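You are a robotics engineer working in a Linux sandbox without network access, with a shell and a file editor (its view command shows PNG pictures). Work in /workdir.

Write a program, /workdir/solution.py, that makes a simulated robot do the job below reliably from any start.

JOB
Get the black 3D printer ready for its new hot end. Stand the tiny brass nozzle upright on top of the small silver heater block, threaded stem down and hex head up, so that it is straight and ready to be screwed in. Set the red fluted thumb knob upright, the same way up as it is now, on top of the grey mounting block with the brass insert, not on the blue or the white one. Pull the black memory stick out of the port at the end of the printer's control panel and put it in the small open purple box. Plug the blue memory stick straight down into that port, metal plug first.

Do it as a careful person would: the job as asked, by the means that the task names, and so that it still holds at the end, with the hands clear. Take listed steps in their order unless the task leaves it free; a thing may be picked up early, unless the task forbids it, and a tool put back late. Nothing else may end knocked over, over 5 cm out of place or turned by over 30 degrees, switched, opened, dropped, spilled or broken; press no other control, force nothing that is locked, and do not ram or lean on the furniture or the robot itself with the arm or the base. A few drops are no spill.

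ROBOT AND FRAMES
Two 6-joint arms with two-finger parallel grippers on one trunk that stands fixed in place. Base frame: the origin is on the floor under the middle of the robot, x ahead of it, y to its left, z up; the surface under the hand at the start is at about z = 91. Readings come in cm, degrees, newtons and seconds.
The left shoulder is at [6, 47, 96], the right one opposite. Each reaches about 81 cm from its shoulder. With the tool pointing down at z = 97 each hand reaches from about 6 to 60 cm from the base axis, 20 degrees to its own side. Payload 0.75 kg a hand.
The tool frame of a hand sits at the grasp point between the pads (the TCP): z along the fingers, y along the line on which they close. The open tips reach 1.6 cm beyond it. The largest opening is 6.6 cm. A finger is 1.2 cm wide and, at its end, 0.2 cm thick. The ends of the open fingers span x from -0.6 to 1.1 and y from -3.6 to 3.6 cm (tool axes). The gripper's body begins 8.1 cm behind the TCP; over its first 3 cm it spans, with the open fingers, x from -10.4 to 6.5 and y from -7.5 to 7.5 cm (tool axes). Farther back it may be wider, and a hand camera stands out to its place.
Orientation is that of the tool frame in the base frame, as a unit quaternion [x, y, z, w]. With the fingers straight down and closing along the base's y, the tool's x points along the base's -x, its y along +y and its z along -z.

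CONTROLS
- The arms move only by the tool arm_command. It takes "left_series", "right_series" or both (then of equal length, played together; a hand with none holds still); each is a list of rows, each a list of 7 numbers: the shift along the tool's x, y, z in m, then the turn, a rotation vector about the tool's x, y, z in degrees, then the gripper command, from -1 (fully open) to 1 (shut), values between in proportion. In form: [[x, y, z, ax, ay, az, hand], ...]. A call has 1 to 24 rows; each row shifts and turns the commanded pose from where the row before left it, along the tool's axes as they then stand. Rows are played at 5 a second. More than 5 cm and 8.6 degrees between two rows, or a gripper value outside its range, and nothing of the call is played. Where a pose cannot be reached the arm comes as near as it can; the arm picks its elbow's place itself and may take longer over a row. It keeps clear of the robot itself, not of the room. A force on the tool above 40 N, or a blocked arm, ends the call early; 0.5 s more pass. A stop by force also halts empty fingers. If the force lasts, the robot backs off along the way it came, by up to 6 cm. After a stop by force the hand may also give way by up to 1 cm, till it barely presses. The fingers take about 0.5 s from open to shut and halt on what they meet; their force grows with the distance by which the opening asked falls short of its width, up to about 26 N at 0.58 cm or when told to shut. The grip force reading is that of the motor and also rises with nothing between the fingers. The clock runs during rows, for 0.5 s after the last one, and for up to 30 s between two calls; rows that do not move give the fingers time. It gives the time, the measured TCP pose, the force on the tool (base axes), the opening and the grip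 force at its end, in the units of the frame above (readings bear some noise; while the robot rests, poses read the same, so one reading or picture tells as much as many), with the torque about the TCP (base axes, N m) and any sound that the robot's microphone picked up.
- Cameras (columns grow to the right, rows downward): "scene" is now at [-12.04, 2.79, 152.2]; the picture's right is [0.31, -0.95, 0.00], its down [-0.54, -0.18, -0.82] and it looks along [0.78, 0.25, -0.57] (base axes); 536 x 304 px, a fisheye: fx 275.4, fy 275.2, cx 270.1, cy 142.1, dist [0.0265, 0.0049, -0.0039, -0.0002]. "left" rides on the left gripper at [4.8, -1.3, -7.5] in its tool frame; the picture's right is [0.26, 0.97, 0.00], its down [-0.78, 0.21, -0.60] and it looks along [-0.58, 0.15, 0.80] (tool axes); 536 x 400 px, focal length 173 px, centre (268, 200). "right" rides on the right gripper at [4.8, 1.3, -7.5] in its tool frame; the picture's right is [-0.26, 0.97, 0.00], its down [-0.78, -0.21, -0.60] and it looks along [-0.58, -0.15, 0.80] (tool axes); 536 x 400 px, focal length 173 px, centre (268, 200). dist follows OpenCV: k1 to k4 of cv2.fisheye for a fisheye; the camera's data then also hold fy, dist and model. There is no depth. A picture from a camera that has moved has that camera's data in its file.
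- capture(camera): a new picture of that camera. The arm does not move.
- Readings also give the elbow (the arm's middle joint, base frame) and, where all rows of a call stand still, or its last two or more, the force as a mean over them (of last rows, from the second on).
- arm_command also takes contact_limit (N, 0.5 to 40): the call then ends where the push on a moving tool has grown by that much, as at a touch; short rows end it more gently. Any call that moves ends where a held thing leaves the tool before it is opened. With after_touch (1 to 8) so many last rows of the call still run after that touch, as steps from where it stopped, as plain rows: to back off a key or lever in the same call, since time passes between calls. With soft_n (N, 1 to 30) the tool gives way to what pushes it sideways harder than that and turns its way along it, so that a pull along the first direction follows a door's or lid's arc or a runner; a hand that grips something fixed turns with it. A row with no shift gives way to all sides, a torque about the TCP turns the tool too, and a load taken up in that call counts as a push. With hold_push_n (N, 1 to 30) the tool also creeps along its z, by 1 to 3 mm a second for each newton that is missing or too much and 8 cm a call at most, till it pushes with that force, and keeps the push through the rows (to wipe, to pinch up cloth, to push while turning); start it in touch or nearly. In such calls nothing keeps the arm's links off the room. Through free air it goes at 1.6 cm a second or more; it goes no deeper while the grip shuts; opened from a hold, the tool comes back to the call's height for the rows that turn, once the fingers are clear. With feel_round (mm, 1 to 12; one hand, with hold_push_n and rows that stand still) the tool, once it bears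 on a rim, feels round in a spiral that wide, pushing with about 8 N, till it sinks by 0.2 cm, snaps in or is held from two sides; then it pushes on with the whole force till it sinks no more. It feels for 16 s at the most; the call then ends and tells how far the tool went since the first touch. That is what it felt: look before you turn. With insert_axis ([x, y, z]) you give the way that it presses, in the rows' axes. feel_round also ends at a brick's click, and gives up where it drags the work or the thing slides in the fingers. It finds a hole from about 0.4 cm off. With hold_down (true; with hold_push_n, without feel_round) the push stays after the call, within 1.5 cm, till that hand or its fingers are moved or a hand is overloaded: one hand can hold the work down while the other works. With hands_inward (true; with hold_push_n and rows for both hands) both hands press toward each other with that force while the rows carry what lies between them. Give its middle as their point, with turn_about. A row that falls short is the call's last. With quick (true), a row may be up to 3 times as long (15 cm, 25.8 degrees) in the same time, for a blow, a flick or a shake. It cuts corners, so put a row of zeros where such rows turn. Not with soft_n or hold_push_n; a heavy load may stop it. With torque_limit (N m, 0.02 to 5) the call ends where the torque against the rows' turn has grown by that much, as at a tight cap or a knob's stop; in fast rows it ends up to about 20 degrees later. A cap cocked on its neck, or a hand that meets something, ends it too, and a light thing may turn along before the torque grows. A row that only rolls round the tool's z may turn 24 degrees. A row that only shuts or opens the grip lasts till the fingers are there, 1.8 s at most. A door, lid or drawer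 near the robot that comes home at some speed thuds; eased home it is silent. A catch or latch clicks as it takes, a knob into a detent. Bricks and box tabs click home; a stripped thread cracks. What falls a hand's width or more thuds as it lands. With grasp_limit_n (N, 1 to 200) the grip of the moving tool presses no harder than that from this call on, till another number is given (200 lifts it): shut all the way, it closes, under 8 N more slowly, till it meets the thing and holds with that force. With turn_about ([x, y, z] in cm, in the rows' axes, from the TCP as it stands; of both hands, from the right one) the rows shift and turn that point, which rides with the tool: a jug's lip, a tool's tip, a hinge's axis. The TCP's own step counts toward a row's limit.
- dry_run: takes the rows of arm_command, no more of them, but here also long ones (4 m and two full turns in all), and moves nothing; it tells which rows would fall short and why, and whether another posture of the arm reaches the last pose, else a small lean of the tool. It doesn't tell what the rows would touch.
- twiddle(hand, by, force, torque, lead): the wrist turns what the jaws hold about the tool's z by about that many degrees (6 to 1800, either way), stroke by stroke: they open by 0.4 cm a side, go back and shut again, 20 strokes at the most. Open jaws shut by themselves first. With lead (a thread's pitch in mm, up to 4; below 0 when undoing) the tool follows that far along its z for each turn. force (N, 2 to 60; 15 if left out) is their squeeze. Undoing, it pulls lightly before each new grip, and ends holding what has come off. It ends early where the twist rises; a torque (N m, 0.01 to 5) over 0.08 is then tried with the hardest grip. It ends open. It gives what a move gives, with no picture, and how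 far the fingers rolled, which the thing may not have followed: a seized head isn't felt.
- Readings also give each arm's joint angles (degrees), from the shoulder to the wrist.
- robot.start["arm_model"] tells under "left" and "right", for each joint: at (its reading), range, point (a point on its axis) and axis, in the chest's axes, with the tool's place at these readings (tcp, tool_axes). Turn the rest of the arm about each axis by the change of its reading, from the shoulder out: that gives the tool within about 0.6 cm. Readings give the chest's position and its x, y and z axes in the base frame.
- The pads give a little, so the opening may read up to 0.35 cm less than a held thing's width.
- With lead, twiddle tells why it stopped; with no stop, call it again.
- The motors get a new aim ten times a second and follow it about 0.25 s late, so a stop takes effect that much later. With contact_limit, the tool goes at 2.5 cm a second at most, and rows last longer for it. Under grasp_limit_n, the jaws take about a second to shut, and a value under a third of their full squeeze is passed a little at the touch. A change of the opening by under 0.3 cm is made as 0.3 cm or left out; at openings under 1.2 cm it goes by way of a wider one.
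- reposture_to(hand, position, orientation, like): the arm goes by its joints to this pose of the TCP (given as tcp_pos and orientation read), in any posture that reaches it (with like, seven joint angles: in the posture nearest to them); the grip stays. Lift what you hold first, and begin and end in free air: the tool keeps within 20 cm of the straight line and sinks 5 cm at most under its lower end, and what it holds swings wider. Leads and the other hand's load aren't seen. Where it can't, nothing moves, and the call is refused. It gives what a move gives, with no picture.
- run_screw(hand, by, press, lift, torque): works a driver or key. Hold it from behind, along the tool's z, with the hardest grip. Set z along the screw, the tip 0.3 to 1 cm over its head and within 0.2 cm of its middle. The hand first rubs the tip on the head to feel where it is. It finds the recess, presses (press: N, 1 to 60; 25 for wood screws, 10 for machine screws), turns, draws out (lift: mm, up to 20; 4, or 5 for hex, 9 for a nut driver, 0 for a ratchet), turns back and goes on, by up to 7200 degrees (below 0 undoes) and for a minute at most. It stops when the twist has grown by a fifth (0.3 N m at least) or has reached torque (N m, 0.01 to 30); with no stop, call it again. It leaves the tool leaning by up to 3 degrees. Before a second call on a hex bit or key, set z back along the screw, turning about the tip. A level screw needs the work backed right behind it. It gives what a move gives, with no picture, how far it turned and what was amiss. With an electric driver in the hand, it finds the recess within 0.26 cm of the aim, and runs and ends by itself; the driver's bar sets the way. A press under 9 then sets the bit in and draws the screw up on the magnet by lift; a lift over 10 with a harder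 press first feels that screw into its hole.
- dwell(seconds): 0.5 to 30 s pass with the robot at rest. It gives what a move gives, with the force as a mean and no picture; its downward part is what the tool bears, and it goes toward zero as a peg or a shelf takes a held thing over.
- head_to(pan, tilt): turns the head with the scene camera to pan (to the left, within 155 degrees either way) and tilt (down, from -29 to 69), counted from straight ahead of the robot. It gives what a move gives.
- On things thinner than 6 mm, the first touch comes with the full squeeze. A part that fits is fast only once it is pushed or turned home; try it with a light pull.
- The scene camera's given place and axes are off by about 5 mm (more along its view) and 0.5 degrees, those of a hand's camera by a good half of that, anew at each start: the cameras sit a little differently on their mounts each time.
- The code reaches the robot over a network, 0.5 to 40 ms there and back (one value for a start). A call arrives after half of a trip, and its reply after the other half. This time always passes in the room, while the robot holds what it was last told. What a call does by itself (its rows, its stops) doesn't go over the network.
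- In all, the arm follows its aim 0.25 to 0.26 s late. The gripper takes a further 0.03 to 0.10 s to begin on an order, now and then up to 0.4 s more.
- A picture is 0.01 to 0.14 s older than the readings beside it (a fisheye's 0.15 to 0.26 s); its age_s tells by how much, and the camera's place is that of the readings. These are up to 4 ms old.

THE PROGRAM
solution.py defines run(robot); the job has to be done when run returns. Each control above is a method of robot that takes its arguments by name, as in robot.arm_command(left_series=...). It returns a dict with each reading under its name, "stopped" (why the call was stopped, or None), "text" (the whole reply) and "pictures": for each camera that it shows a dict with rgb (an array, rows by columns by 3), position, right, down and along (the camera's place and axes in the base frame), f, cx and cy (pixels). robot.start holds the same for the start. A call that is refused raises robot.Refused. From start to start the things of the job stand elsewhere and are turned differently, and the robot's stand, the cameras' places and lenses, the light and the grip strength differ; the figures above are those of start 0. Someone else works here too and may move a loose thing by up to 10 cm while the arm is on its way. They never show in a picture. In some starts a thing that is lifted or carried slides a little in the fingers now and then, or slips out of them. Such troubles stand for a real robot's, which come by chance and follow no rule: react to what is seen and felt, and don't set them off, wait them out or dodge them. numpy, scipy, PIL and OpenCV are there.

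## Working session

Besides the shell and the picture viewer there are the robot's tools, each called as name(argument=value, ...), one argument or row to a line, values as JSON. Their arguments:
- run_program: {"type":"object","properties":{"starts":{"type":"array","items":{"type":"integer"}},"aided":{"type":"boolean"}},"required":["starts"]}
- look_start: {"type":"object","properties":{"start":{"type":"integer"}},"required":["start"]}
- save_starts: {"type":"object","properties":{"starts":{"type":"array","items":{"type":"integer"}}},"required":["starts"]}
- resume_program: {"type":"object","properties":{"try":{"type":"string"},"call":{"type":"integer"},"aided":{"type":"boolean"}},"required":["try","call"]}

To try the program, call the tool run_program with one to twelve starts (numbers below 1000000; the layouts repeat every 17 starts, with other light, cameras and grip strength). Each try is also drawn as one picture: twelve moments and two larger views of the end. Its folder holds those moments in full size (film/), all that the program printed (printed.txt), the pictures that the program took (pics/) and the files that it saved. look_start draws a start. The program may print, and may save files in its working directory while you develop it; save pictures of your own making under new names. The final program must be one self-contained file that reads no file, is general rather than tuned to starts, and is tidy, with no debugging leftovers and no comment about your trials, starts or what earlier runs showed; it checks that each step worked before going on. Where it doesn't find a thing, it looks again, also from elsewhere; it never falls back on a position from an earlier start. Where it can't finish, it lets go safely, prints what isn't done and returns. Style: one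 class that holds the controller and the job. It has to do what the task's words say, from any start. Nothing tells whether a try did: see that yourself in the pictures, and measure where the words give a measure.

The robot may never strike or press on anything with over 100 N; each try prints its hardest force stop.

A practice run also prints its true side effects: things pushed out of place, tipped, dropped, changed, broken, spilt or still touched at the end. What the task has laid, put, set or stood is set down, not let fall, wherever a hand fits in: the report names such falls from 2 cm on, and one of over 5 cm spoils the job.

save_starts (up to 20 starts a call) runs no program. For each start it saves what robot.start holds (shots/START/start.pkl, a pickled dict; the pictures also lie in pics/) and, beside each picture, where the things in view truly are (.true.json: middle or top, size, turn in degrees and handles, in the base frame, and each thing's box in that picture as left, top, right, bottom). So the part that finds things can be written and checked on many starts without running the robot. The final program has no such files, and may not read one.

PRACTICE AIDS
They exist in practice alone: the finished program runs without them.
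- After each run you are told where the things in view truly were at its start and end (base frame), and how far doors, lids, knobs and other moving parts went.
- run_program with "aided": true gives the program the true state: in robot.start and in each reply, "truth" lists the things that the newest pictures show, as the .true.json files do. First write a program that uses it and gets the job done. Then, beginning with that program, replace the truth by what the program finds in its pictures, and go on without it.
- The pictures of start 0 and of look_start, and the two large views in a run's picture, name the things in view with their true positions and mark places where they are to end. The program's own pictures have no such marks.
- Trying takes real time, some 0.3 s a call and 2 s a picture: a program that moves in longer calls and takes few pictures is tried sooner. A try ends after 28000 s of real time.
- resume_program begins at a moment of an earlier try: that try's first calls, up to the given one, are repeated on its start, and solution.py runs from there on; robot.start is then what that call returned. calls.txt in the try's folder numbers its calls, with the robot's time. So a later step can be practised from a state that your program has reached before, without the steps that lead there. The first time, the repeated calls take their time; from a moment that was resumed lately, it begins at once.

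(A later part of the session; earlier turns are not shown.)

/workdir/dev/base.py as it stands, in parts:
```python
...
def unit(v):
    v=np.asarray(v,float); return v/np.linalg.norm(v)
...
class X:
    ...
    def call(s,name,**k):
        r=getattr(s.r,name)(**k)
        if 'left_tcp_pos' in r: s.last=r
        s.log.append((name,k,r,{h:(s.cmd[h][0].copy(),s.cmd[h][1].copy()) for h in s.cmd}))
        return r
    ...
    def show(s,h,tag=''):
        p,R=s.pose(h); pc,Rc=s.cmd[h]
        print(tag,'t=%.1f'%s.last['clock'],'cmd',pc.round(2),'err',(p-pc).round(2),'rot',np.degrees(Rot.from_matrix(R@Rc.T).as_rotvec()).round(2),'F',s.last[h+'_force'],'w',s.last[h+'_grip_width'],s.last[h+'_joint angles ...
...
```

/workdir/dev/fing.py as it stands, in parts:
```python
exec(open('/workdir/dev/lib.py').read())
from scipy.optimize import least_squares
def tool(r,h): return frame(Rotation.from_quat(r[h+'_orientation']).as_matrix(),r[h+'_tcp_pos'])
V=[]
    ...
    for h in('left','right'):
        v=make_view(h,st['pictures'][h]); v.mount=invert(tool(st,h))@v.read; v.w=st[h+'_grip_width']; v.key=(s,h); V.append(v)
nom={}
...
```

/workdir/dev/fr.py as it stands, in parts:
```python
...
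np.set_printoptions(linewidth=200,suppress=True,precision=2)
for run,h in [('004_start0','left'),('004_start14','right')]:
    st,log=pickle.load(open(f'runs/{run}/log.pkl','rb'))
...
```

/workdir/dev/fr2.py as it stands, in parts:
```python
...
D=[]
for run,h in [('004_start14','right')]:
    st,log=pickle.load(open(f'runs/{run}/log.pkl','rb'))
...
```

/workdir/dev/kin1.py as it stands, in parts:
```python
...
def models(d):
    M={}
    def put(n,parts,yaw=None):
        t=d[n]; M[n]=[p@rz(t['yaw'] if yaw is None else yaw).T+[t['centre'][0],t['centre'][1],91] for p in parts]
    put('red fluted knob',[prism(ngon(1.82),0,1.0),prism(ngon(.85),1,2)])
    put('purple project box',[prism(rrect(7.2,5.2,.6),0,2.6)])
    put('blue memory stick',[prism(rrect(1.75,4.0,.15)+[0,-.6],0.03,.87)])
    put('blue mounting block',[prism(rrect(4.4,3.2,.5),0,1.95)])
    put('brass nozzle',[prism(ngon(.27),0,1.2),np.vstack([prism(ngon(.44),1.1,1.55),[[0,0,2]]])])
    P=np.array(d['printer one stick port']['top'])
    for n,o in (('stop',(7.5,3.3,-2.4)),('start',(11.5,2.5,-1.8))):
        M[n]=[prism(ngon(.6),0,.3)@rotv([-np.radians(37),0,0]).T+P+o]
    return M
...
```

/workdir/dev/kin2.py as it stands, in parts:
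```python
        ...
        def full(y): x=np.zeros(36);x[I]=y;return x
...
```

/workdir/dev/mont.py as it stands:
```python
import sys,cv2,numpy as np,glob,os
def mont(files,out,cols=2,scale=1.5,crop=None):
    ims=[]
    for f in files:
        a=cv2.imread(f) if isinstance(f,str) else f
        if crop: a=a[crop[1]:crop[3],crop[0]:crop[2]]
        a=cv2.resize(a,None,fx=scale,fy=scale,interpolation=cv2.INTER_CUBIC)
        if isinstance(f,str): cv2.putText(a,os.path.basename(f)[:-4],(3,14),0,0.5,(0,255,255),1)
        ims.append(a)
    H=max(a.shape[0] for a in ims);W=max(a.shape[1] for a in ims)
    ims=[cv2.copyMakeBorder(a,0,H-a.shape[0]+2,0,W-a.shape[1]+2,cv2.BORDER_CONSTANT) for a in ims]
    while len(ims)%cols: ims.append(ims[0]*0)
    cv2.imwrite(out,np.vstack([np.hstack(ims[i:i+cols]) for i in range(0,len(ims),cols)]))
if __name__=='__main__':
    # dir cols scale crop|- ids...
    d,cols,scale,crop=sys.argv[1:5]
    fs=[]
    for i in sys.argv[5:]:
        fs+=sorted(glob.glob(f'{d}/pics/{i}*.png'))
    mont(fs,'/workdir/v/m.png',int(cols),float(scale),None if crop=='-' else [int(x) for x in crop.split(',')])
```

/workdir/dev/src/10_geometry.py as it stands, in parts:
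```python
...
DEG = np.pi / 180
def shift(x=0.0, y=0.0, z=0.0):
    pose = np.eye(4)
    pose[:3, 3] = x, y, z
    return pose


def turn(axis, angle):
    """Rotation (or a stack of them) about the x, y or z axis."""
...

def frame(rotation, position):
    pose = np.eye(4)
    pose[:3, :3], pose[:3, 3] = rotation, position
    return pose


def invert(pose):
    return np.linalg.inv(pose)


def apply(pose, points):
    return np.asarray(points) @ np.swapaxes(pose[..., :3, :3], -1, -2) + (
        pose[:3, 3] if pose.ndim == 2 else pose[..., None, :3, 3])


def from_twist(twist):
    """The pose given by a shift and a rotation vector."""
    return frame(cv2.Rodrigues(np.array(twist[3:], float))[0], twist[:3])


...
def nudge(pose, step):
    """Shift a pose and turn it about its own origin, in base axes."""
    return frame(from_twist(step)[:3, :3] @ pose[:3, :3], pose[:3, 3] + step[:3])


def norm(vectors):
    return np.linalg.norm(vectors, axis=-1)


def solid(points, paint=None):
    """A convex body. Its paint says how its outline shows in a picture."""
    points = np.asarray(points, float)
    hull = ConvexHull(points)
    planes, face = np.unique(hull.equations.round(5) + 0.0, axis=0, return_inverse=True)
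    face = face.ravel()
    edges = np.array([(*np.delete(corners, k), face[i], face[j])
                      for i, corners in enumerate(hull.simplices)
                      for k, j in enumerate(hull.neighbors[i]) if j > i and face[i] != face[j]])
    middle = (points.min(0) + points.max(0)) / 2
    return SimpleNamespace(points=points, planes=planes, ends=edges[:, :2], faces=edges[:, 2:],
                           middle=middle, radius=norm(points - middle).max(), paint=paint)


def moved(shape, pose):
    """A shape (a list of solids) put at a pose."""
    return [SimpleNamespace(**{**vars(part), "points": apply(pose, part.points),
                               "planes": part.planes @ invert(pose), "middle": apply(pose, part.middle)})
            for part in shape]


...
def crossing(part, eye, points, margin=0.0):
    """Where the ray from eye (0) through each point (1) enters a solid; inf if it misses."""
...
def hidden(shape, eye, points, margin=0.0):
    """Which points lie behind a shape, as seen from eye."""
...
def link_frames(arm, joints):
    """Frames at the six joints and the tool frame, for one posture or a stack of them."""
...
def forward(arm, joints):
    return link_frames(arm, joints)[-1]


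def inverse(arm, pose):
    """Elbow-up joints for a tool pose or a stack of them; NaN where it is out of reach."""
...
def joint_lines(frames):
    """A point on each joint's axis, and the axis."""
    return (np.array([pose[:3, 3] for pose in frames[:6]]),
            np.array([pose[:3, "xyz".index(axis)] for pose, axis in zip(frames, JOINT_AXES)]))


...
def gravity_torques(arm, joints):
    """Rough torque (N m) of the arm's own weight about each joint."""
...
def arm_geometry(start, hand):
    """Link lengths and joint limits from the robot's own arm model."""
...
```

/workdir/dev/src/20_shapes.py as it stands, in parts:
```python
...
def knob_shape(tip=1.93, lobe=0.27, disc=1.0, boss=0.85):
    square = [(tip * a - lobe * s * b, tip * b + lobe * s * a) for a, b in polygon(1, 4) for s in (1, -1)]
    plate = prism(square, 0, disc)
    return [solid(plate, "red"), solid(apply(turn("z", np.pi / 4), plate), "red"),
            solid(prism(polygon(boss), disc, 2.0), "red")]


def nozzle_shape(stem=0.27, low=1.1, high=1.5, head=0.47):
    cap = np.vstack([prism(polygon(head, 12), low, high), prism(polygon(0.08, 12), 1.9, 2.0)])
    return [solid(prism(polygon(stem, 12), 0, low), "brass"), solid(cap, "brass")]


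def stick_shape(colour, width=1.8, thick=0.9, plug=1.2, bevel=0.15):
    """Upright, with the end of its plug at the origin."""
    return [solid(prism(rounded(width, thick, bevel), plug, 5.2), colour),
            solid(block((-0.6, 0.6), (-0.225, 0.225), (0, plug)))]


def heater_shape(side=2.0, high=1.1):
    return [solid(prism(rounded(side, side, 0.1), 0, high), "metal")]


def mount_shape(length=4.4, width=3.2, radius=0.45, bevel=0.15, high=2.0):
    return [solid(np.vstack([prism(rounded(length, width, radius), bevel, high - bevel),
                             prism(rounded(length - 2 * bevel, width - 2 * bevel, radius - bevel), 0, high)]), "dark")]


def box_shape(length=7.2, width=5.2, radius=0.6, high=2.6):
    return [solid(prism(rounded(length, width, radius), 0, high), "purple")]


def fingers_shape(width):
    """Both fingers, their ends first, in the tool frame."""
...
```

View /workdir/v/m.png

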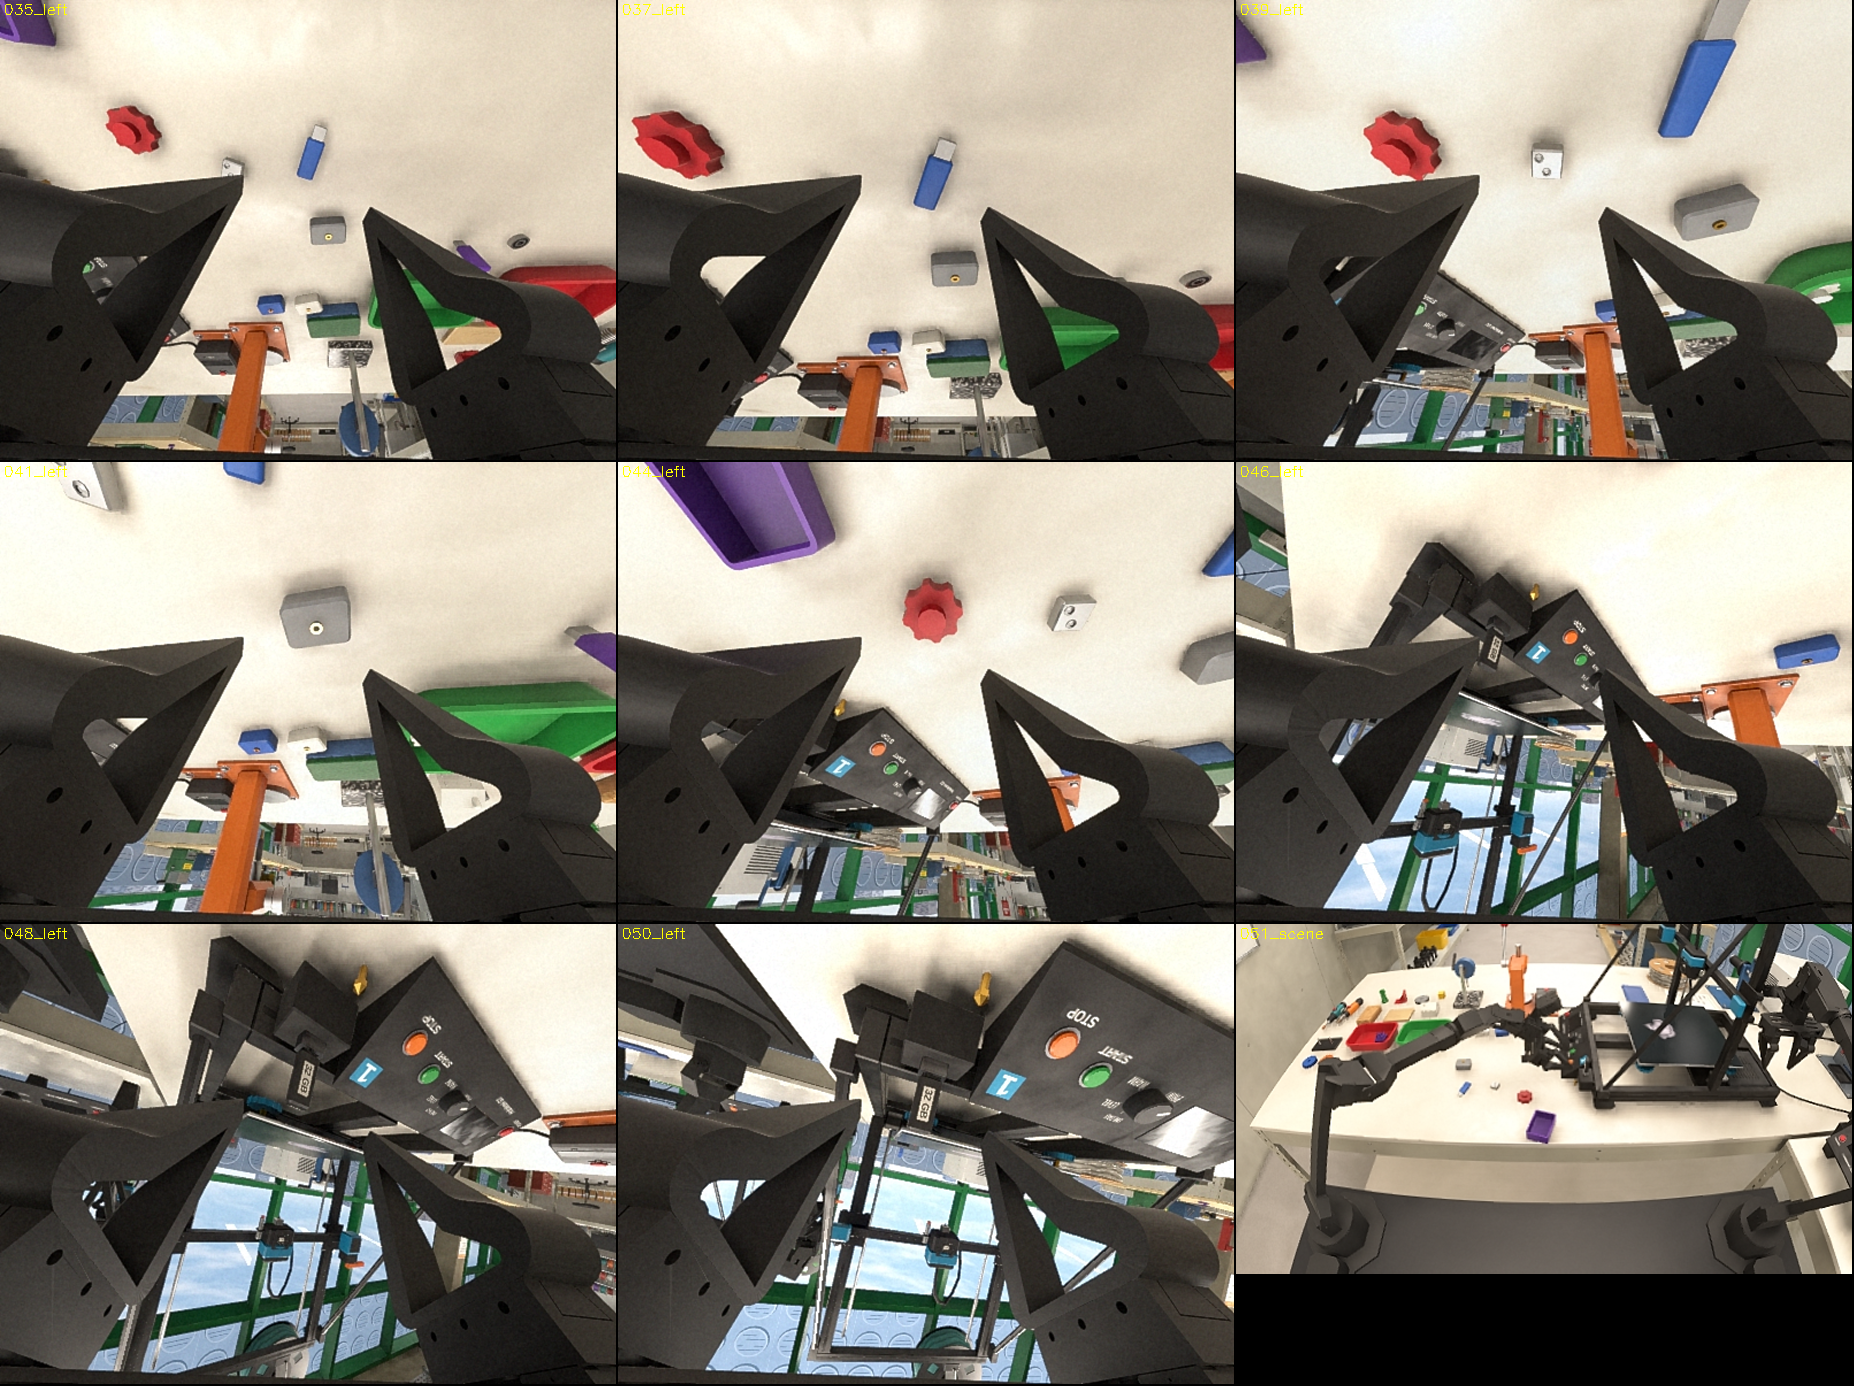

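```bash
cd /workdir
python3 - <<'E'
import re
p='/workdir/dev/src/10_geometry.py'
s=open(p).read()
s=s.replace('''def norm(vectors):''','''def adjoint(pose):
    """Matrix that turns a twist in a pose's own frame into one about the base's origin."""
    rotation, matrix = pose[:3, :3], np.zeros((6, 6))
    matrix[:3, :3] = matrix[3:, 3:] = rotation
    matrix[:3, 3:] = np.cross(pose[:3, 3], rotation.T).T
    return matrix


def norm(vectors):''')
open(p,'w').write(s)
E
cat > dev/src/30_vision.py <<'E'
# ---------------------------------------------------------------- vision


def make_view(name, picture):
    """A picture with its colours scaled so that the bench is white, and its lens."""
    image = picture["rgb"].astype(np.float32)
    smooth = cv2.blur(image, (5, 5))
    upper = smooth[:len(smooth) * 2 // 3].reshape(-1, 3)
    level = upper.min(1)
    bench = upper[(level >= 0.8 * np.percentile(level, 97)) & (level >= 0.6 * upper.max(1))]
    white = np.median(bench, 0) if len(bench) else np.full(3, 200.0)
    axes = Rotation.from_matrix(np.transpose([picture[key] for key in ("right", "down", "along")]))
    return SimpleNamespace(
        camera=name, image=image / white.astype(np.float32), size=np.array(image.shape[1::-1]),
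        read=frame(axes.as_matrix(), picture["position"]), sightings=[],
        focal=np.array([picture["f"], picture.get("fy", picture["f"])]),
        centre=np.array([picture["cx"], picture["cy"]]) - 0.5,
        fisheye=np.array(picture["dist"]) if picture.get("model") == "fisheye" else None)


def project(view, points):
    """Pixels at which points of the base frame show."""
    points = (points - view.pose[:3, 3]) @ view.pose[:3, :3]
    flat = points[..., :2] / np.maximum(points[..., 2:], 0.05)
    if view.fisheye is not None:
        radius = np.maximum(norm(flat), 1e-9)
        angle = np.arctan(radius)
        flat = flat * (angle * np.polyval([*view.fisheye[::-1], 1], angle ** 2) / radius)[..., None]
    return flat * view.focal + view.centre


def sight_line(view, pixels):
    """Unit directions in which pixels look."""
    flat = (np.asarray(pixels, float) - view.centre) / view.focal
    if view.fisheye is not None:
        angle = radius = np.maximum(norm(flat), 1e-9)
        for _ in range(5):
            angle = radius / np.polyval([*view.fisheye[::-1], 1], angle ** 2)
        flat = flat * (np.tan(np.minimum(angle, 1.5)) / radius)[..., None]
    return unit(np.concatenate([flat, np.ones_like(flat[..., :1])], -1)) @ view.pose[:3, :3].T


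def on_level(view, pixels, height):
    """Where the sight lines of pixels come down to a height."""
    rays, eye = sight_line(view, pixels), view.pose[:3, 3]
    return eye + rays * (height - eye[2]) / np.minimum(rays[..., 2:], -1e-3)


def in_sight(view, points, screens=()):
    """Which points lie inside the picture and behind none of the screens."""
    pixels = project(view, points)
    inside = ((pixels >= 3) & (pixels <= view.size - 4)).all(-1)
    return inside & ~hidden(screens, view.pose[:3, 3], points) if len(points) else inside


def sample(image, pixels):
    grid = np.asarray(pixels, np.float32).reshape(-1, pixels.shape[-2], 2)
    values = cv2.remap(image, grid, None, cv2.INTER_LINEAR, borderMode=cv2.BORDER_REPLICATE)
    return values.reshape(pixels.shape[:-1] + image.shape[2:])


def outline(view, shape, pose, screens=(), spacing=1.5):
    """Points along the visible edges of a shape at a pose.

    Each has its place on the shape, its pixel, the outward normal there, the colour mix
    that tells the shape from its ground, and whether that is known to be higher inside.
    """
    eye, found = apply(invert(pose), view.pose[:3, 3]), []
    for part in shape:
        if part.paint is None:
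            continue
        paint = PAINTS[part.paint]
        facing = (part.planes @ np.r_[eye, 1] > 0)[part.faces]
        rim = facing[:, 0] != facing[:, 1]
        crease = facing.all(1) & (np.prod(part.planes[part.faces, :3], 1).sum(1) < paint.creases)
        ends, rim = part.points[part.ends[rim | crease]], rim[rim | crease]
        tips = project(view, apply(pose, ends))
        run = tips[:, 1] - tips[:, 0]
        counts = np.diff(np.round(np.r_[0, np.cumsum(np.minimum(norm(run) / spacing, 25))])).astype(int)
        edge = np.repeat(np.arange(len(ends)), counts)
        share = (np.arange(len(edge)) - (np.cumsum(counts) - counts)[edge] + 0.5) / counts[edge]
        points = ends[edge, 0] + share[:, None] * (ends[edge, 1] - ends[edge, 0])
        pixels = project(view, apply(pose, points))
        normals = unit(run[edge, ::-1] * (1, -1))
        inward = project(view, apply(pose, part.points.mean(0))) - pixels
        normals *= -np.sign((normals * inward).sum(1, keepdims=True))
        keep = np.ones(len(points), bool)
        for other in shape:
            if other is not part and len(points):
                entry = crossing(other, eye, points, 0.01)
                keep &= entry == np.inf if other.paint == part.paint else entry > 0.97
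        found.append((points[keep], pixels[keep], normals[keep], np.tile(paint.mix, (keep.sum(), 1)),
                      (rim[edge] & paint.signed)[keep]))
    edges = SimpleNamespace(**dict(zip(("points", "pixels", "normals", "mix", "signed"),
                                       map(np.concatenate, zip(*found)))))
    visible = in_sight(view, apply(pose, edges.points), screens)
    return select(edges, visible), visible.sum() / max(len(visible), 1)


def select(edges, keep):
    return SimpleNamespace(**{name: values[keep] for name, values in vars(edges).items()})


def trace(view, edges, reach):
    """How far outward each edge point shows in the picture (px), and how strongly."""
    steps = np.arange(-reach - 1, reach + 1.01, 0.5)
    colours = sample(view.image, edges.pixels[:, None] + steps[:, None] * edges.normals[:, None])
    profile = np.einsum("nsc,nc->ns", colours, edges.mix)
    slope = (profile[:, :-3] - profile[:, 3:]) / 1.5
    slope = np.where(edges.signed[:, None], slope, np.abs(slope))
    steps = (steps[:-3] + steps[3:]) / 2
    best = (slope * np.exp(-0.5 * (steps / reach) ** 2)).argmax(1)
    rows = np.arange(len(best))
    for _ in range(2):
        best = np.clip(best, 1, len(steps) - 2)
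        best += (slope[rows, best + 1] > slope[rows, best]).astype(int) - (slope[rows, best - 1] > slope[rows, best])
    best = np.clip(best, 1, len(steps) - 2)
    before, peak, after = (slope[rows, best + k] for k in (-1, 0, 1))
    vertex = 0.5 * (after - before) / np.maximum(2 * peak - before - after, 1e-6)
    return steps[best] + 0.5 * np.clip(vertex, -1, 1), np.where(np.abs(vertex) <= 1, peak, 0)


def misfit(view, edges, pose, tolerance):
    """Weighted misses of traced edge points, and their rates for a twist of the shape."""
    points = apply(pose, edges.points)
    pixels = project(view, points + 1e-3 * np.eye(4, 3, -1)[:, None])
    miss = ((edges.pixels - pixels[0]) * edges.normals).sum(1)
    pull = ((pixels[1:] - pixels[0]) * edges.normals).sum(2).T / 1e-3
    rows = np.c_[pull, np.cross(points, pull), miss]
    weight = edges.weight / (1 + (miss / tolerance) ** 2)
    rows -= 0.7 * np.outer(edges.signed, (weight * edges.signed) @ rows) / ((weight @ edges.signed) + 1e-9)
    rows *= np.sqrt(weight)[:, None]
    return rows[:, :6], rows[:, 6]


def fit(view, shape, pose, spread, screens=(), reaches=(2.5, 2, 1.5)):
    """Lay a shape's outline on the picture's edges; spread is the doubt in pose (a covariance)."""
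    prior, step = np.linalg.inv(spread), np.zeros(6)
    for reach in reaches:
        edges, visible = outline(view, shape, nudge(pose, step), screens)
        if len(edges.points) < 6:
            return None
        offset, strength = trace(view, edges, reach)
        edges.pixels += offset[:, None] * edges.normals
        edges.weight = np.clip(strength / 0.06 - 0.4, 0, 1) * min(1, 40 / len(offset)) / 0.5 ** 2
        for _ in range(2):
            rates, miss = misfit(view, edges, nudge(pose, step), reach / 3)
            rates = rates @ adjoint(shift(*pose[:3, 3] + step[:3]))
            step += np.linalg.solve(rates.T @ rates + prior, rates.T @ miss - prior @ step)
    pose = nudge(pose, step)
    miss = ((edges.pixels - project(view, apply(pose, edges.points))) * edges.normals).sum(1)
    support = np.mean(np.clip(strength / 0.06 - 0.4, 0, 1) * np.exp(-0.5 * (miss / 0.8) ** 2))
    return SimpleNamespace(pose=pose, edges=edges, visible=visible, support=support, strain=step @ prior @ step,
                           spread=np.linalg.inv(rates.T @ rates + prior))


def slide(view, edges, radius):
    """The shift (px) within a radius at which an outline lies best on edges, and how well."""
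    edges = select(edges, slice(None, None, 1 + len(edges.points) // 50))
    steps = np.arange(-int(radius), int(radius) + 1.0)
    shifts = np.stack(np.meshgrid(steps, steps), -1).reshape(-1, 2)
    shifts = shifts[norm(shifts) <= radius]
    pixels = edges.pixels + shifts[:, None]
    change = sample(view.image, pixels - edges.normals) - sample(view.image, pixels + edges.normals)
    slope = (change * edges.mix).sum(2) / 2
    slope = np.where(edges.signed, slope, np.abs(slope))
    score = (slope / (np.abs(slope) + 0.08)).mean(1)
    return shifts[score.argmax()], score.max()
E
python3 - <<'E'
p='/workdir/dev/src/10_geometry.py'
s=open(p).read()
s=s.replace('''def solid(points, paint=None):''','''def unit(vectors):
    return vectors / np.maximum(norm(vectors), 1e-12)[..., None]


def solid(points, paint=None):''')
open(p,'w').write(s)
E
cat > dev/src/35_bundle.py <<'E'
# ---------------------------------------------------------------- calibration
# The motors' readings are some degrees off. The errors of the arms and cameras and the
# places of the things are therefore estimated together, from all outlines seen so far.


def unknown(*sigma):
    """Numbers to be estimated, expected to be zero within sigma."""
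    return SimpleNamespace(value=np.zeros(len(sigma)), sigma=np.array(sigma, float))


def unknown_pose(length, degrees):
    return unknown(*np.broadcast_to(length, 3), *np.broadcast_to(degrees, 3) * DEG)


def arm_errors():
    return SimpleNamespace(zero=unknown(*np.array((1, 1, 1, 1.5, 2.5, 3)) * DEG),
                           sag=unknown(*np.array((0.01, 0.15, 0.2, 0.6, 0.6, 0.3)) * DEG),
                           base=unknown_pose(0.3, 0.4), mount=unknown_pose((0.2, 0.2, 0.4), 0.35))


def true_joints(arm, joints):
    return joints + arm.errors.zero.value + arm.errors.sag.value * gravity_torques(arm, joints)


def true_base(arm):
    return shift(*arm.shoulder) @ from_twist(arm.errors.base.value) @ shift(*-arm.shoulder)


def aim_view(view):
    """Set a view's pose by the present estimates, and list how each unknown moves it."""
    if view.arm is None:
        view.pose = view.read @ from_twist(view.mount.value) @ from_twist(view.slack.value)
        return [(view.mount, adjoint(view.pose)), (view.slack, adjoint(view.pose))]
    errors = view.arm.errors
    frames = [true_base(view.arm) @ pose for pose in link_frames(view.arm, true_joints(view.arm, view.joints))]
    view.tool = frames[-1] @ shift(z=-15) @ from_twist(view.slack.value) @ shift(z=15)
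    view.pose = view.tool @ invert(forward(view.arm, view.joints)) @ view.read @ from_twist(view.mount.value)
    points, axes = joint_lines(frames)
    twists = np.hstack([np.cross(points, axes), axes]).T
    return [(view.mount, adjoint(view.pose)), (view.slack, adjoint(view.tool @ shift(z=-15))),
            (errors.zero, twists), (errors.sag, twists * gravity_torques(view.arm, view.joints)),
            (errors.base, adjoint(shift(*view.arm.shoulder)))]


def spot(pose, length=(5, 5, 0.02), degrees=(0.2, 0.2, 60)):
    """A place at which something rests."""
    return SimpleNamespace(anchor=pose, pose=pose, error=unknown_pose(length, degrees))


def adjust(views, tolerance=0.6):
    """One Gauss-Newton step over all sightings. Returns a function that gives covariances."""
    columns, blocks, terms, spots = {}, [], [], []

    def index(links):
        for item, _ in links:
            if id(item) not in columns:
                columns[id(item)] = sum(len(known.value) for known in blocks) + np.arange(len(item.value))
                blocks.append(item)
        return np.concatenate([columns[id(item)] for item, _ in links]), np.hstack([rate for _, rate in links])

    for view in views:
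        camera = [(item, -rate) for item, rate in aim_view(view)]
        for place, edges in view.sightings:
            if place is None:
                rates, miss = misfit(view, edges, view.tool, tolerance)
                where, twists = index(camera[:1])
            else:
                rates, miss = misfit(view, edges, place.pose, tolerance)
                where, twists = index(camera + [(place.error, adjoint(shift(*place.pose[:3, 3])))])
                spots.append(place)
            terms.append((where, twists.T @ (rates.T @ rates) @ twists, twists.T @ (rates.T @ miss)))
    if not terms:
        return
    prior = np.concatenate([item.sigma for item in blocks]) ** -2
    matrix, pull = np.diag(prior), -prior * np.concatenate([item.value for item in blocks])
    for where, square, linear in terms:
        matrix[np.ix_(where, where)] += square
        pull[where] += linear
    step = np.linalg.solve(matrix, pull)
    for item in blocks:
        item.value += step[columns[id(item)]]
    for place in spots:
        place.pose = nudge(place.anchor, place.error.value)
    for view in views:
        aim_view(view)
E
cat > dev/lib.py <<'E'
import glob,os,pickle,sys,json,time
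for _f in sorted(glob.glob('/workdir/dev/src/*.py')):
    if os.path.basename(_f)<'50': exec(compile(open(_f).read(),_f,'exec'))
_cls=[f for f in sorted(glob.glob('/workdir/dev/src/*.py')) if os.path.basename(f)>='50']
if _cls:
    open('/tmp/_cls.py','w').write(''.join(open(f).read() for f in _cls)); exec(compile(open('/tmp/_cls.py').read(),'/tmp/_cls.py','exec'))
np.set_printoptions(linewidth=200,suppress=True,precision=2)
sys.path.insert(0,'/workdir/dev')
from mont import mont
def tool(r,h): return frame(Rotation.from_quat(r[h+'_orientation']).as_matrix(),r[h+'_tcp_pos'])
def canvas(v,k=2.,gamma=.7,top=1.15):
    return cv2.resize(((np.clip(v.image/top,0,1))**gamma*255).astype(np.uint8)[:,:,::-1],None,fx=k,fy=k,interpolation=cv2.INTER_CUBIC)
def wire(b,v,shape,pose,k,col=(0,255,0),org=(0,0)):
    eye=apply(invert(pose),v.pose[:3,3])
    for p in shape:
        f=(p.planes@np.r_[eye,1]>0)[p.faces]; sharp=np.prod(p.planes[p.faces,:3],1).sum(1)<.75
        for e in p.points[p.ends[(f[:,0]!=f[:,1])|(f.all(1)&sharp)]]:
            s=apply(pose,np.linspace(e[0],e[1],12)); s=s[(s-v.pose[:3,3])@v.pose[:3,2]>.5]
            if len(s)>1:
                u=np.clip((project(v,s)-org+.5)*k-.5,-2e4,2e4); cv2.polylines(b,[(u*16).astype(np.int32)],False,col,1,cv2.LINE_AA,4)
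def dots(b,px,k,col=(0,0,255),org=(0,0)):
    for u in px-np.array(org): cv2.circle(b,(int((u[0]+.5)*k),int((u[1]+.5)*k)),1,col,-1)
def patch(v,point,cm,size=160,gamma=.8,top=1.15,wires=(),pts=None,text=None):
    """crop about a world point, +-cm wide, hand pictures turned upright"""
    point=np.asarray(point,float); c=project(v,point); r=cm*norm(project(v,point+v.pose[:3,0]*.1)-c)/.1; k=size/2/r; org=c-r+.5
    M=np.array([[k,0,(.5-org[0])*k-.5],[0,k,(.5-org[1])*k-.5]])
    b=cv2.warpAffine(v.image,M,(size,size),flags=cv2.INTER_CUBIC); b=(np.clip(b/top,0,1)**gamma*255).astype(np.uint8)[:,:,::-1].copy()
    for w in wires: wire(b,v,w[0],w[1],k,w[2] if len(w)>2 else (0,255,0),org)
    if pts is not None: dots(b,pts,k,org=org)
    if v.camera!='scene' and v.pose[2,1]>0: b=b[::-1,::-1].copy()
    if text: cv2.putText(b,text,(2,11),0,.38,(255,0,255),1)
    return b
NAMES={'brass nozzle':'nozzle','heater block':'heater','red fluted knob':'knob','grey mounting block':'mount','purple project box':'box','blue memory stick':'blue','black memory stick':'black','printer one stick port':'printer'}
def truth_pose(t):
    n=NAMES[t['name']]
    if n=='printer': return shift(*t['top'][:2],BENCH)
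    P=shift(*t['centre'])@turn('z',t['yaw']*DEG)
    if n=='blue' and t['tilt']>45: return shift(*t['centre'][:2],91.45)@turn('z',t['yaw']*DEG)@turn('x',np.pi/2)@shift(z=-2.6)
    P[2,3]=t['foot_top_z'][0]; return P
E
cat > dev/cal1.py <<'E'
exec(open('/workdir/dev/lib.py').read())
def load(run):
    st,log=pickle.load(open(f'/workdir/runs/{run}/log.pkl','rb'))
    arms={h:arm_geometry(st,h) for h in('left','right')}
    for a in arms.values(): a.errors=arm_errors()
    sm=unknown_pose((.4,.4,.7),.5); V=[]; T={}; last=st
    for e in [('capture',{},st)]+log:
        r=e[2]
        if 'left_tcp_pos' in r: last=r
        for t in r.get('truth',[]):
            if t['name'] in NAMES: T.setdefault(NAMES[t['name']],truth_pose(t))
        for cam,p in r.get('pictures',{}).items():
            v=make_view(cam,p); v.arm=arms.get(cam); v.slack=unknown_pose(.03,.08); v.mount=v.arm.errors.mount if v.arm else sm
            if v.arm:
                v.joints=inverse(v.arm,tool(last,cam)); v.width=last[cam+'_grip_width']
                if np.isnan(v.joints).any(): continue
            aim_view(v); v.id=len(V); V.append(v)
    return arms,V,T
SH=dict(knob=knob_shape(),box=box_shape(),blue=stick_shape('blue'),mount=mount_shape(),heater=heater_shape(),nozzle=nozzle_shape())
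def screens(v): return moved(fingers_shape(v.width),v.tool) if v.arm else []
def sight(v,S,SH,names,radius,minsup=.55):
    v.sightings=[]; v.fits={}
    if v.arm and v.width>5:
        f=fit(v,fingers_shape(v.width)[:2],v.tool,np.diag([.3,.3,.3,.005,.005,.005])**2,reaches=(8,5,3,2,1.5) if radius>5 else (2,1.5))
        if f: e=select(f.edges,f.edges.points[:,2]>-1.9); e.weight*=.1; v.sightings.append((None,e))
    for n in names:
        if n not in S: continue
        P=S[n].pose; sc=screens(v)+[p for m in SH if m!=n and m in S for p in moved(SH[m],S[m].pose)]
        d=norm(P[:3,3]-v.pose[:3,3])
        if (P[:3,3]-v.pose[:3,3])@v.pose[:3,2]<3: continue
        e,vis=outline(v,SH[n],P,sc)
        if vis<.8 or len(e.points)<10: continue
        s,score=slide(v,e,radius); c=project(v,P[:3,3]); P=frame(P[:3,:3],v.pose[:3,3]+d*sight_line(v,c+s))
        f=fit(v,SH[n],P,np.diag([.3,.3,.3,.03,.03,.03])**2,sc)
        if f and f.support>minsup and f.visible>.7: v.sightings.append((S[n],f.edges)); v.fits[n]=f
def calibrate(run,SH=SH,names=('knob','box','blue','mount')):
    arms,V,T=load(run); S={n:spot(P,(.04,.04,.01),(.1,.1,.4)) for n,P in T.items()}
    for radius,tol in((18,(8,4,2,1)),(4,(2,1,.6)),(1,(.6,.6))):
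        for v in V: sight(v,S,SH,names,radius)
        for t in tol: adjust(V,t)
    return arms,V,S
def report(arms,V,S):
    for h,a in arms.items():
        if sum(v.arm is a for v in V)>2:
            E=a.errors; k=np.array([1,1,1,57.3,57.3,57.3]); print(h,'zero',E.zero.value/DEG,'sag',E.sag.value/DEG,'base',E.base.value*k,'mount',E.mount.value*k)
            print('  slack rms',np.sqrt(np.mean([(v.slack.value*k)**2 for v in V if v.arm is a and len(v.sightings)>2],0)).round(3))
    for n,s in S.items():
        m=[((e.pixels-project(v,apply(s.pose,e.points)))*e.normals).sum(1)[e.weight>0] for v in V for p,e in v.sightings if p is s]
        if m: print('  ',n,len(m),'bias %.2f mad %.2f'%(np.median(np.concatenate(m)),np.median(abs(np.concatenate(m)))),s.error.value[[0,1,5]]*[1,1,57],'sup',np.percentile([v.fits[n].support for v in V if n in v.fits],[10,50]))
if __name__=='__main__':
    D={}
    for run in('004_start0','004_start7','004_start14','002_start0'):
        t=time.time(); D[run]=calibrate(run); print(run,time.time()-t); report(*D[run])
    pickle.dump(D,open('/tmp/cal.pkl','wb'))
E
python3 dev/cal1.py
```

```text
004_start0 5.237342596054077
left zero [-0.5   0.35  0.01  0.82 -1.29 -3.26] sag [ 0.   -0.   -0.01 -0.16 -0.03 -0.  ] base [-0.28  0.11 -0.04  0.36 -0.59 -0.08] mount [ 0.11 -0.04 -0.35  0.47  0.05 -0.14]
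  slack rms [0.01 0.01 0.01 0.02 0.03 0.03]
   knob 31 bias 0.16 mad 0.47 [-0.06 -0.01 11.03] sup [0.77 0.86]
   mount 31 bias -0.26 mad 0.26 [ 0.08 -0.07 -0.76] sup [0.9  0.95]
   box 11 bias -0.43 mad 0.46 [-0.11  0.06 -0.81] sup [0.78 0.86]
   blue 14 bias -0.73 mad 0.73 [ 0.09  0.01 -0.3 ] sup [0.58 0.72]
004_start7 4.759563684463501
left zero [-0.08 -0.05  0.24 -0.67 -2.3   2.51] sag [ 0.    0.01  0.07 -0.08 -0.12  0.  ] base [-0.34  0.26 -0.11 -0.1  -0.44 -0.01] mount [ 0.08  0.02 -0.39 -0.09 -0.17  0.25]
  slack rms [0.01 0.01 0.01 0.03 0.03 0.03]
   knob 23 bias 0.13 mad 0.54 [0.04 0.04 8.75] sup [0.66 0.84]
   mount 32 bias -0.29 mad 0.30 [ 0.02 -0.07 -0.57] sup [0.82 0.94]
   box 6 bias -0.45 mad 0.48 [-0.1   0.   -0.39] sup [0.62 0.83]
   blue 14 bias -0.74 mad 0.74 [ 0.05  0.01 -0.19] sup [0.62 0.69]
004_start14 4.57548189163208
right zero [-0.23 -0.    0.14 -0.16 -0.11 -3.29] sag [ 0.   -0.   -0.05  0.03  0.08 -0.  ] base [-0.3   0.17 -0.35 -0.07 -0.33 -0.04] mount [-0.14 -0.06 -0.47 -0.04 -0.05  0.4 ]
  slack rms [0.01 0.01 0.01 0.04 0.02 0.04]
   knob 17 bias 0.19 mad 0.61 [-0.03  0.04  8.18] sup [0.68 0.86]
   mount 21 bias -0.26 mad 0.26 [ 0.03 -0.07 -0.43] sup [0.94 0.96]
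   box 13 bias -0.38 mad 0.38 [-0.07 -0.02 -0.7 ] sup [0.69 0.87]
   blue 4 bias -0.87 mad 0.87 [0.08 0.05 0.23] sup [0.59 0.66]
002_start0 1.0412263870239258
left zero [-0.17  0.12 -0.05  0.64 -1.09 -3.22] sag [ 0.   -0.02  0.02 -0.01  0.1  -0.  ] base [-0.35 -0.09 -0.02  0.25 -0.16 -0.03] mount [ 0.08 -0.09 -0.41  0.21  0.03 -0.16]
  slack rms [0.01 0.01 0.01 0.03 0.03 0.01]
   knob 2 bias -0.12 mad 0.33 [0.02 0.   0.15] sup [0.9  0.91]
   mount 7 bias -0.21 mad 0.22 [ 0.01  0.01 -0.28] sup [0.92 0.96]
   box 3 bias -0.31 mad 0.31 [-0.03 -0.02 -0.11] sup [0.9  0.91]
   blue 4 bias -0.76 mad 0.76 [0.01 0.01 0.1 ] sup [0.59 0.65]
```

```bash
cd /workdir; cat > /tmp/a.py <<'E'
exec(open('/workdir/dev/cal1.py').read().split("if __name__")[0])
D=pickle.load(open('/tmp/cal.pkl','rb'))
ims=[]
for n,cm,zc in(('knob',3,1),('blue',3.5,None),('mount',3.4,1),('box',5.5,1.2),('heater',2,.5),('nozzle',1.6,1)):
    C=[]
    for run,(arms,V,S) in D.items():
        if n not in S: continue
        P=S[n].pose; c=apply(P,(0,0,zc or 2.6))
        for v in V:
            if v.arm and in_sight(v,apply(P,np.vstack([p.points for p in SH[n]])),screens(v)).all() and (c-v.pose[:3,3])@v.pose[:3,2]>3 and abs(project(v,c)-v.centre).max()<170: C.append((norm(c-v.pose[:3,3]),run,v,P,c))
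    C.sort(key=lambda x:x[0])
    for d,run,v,P,c in C[:4]:
        ims+=[patch(v,c,cm,200,text=f'{run[-6:]} {d:.0f}'),patch(v,c,cm,200,wires=[(SH[n],P)])]
mont(ims,'v/m.png',8,1)
E
python3 /tmp/a.py
```

```text
(no output)
```

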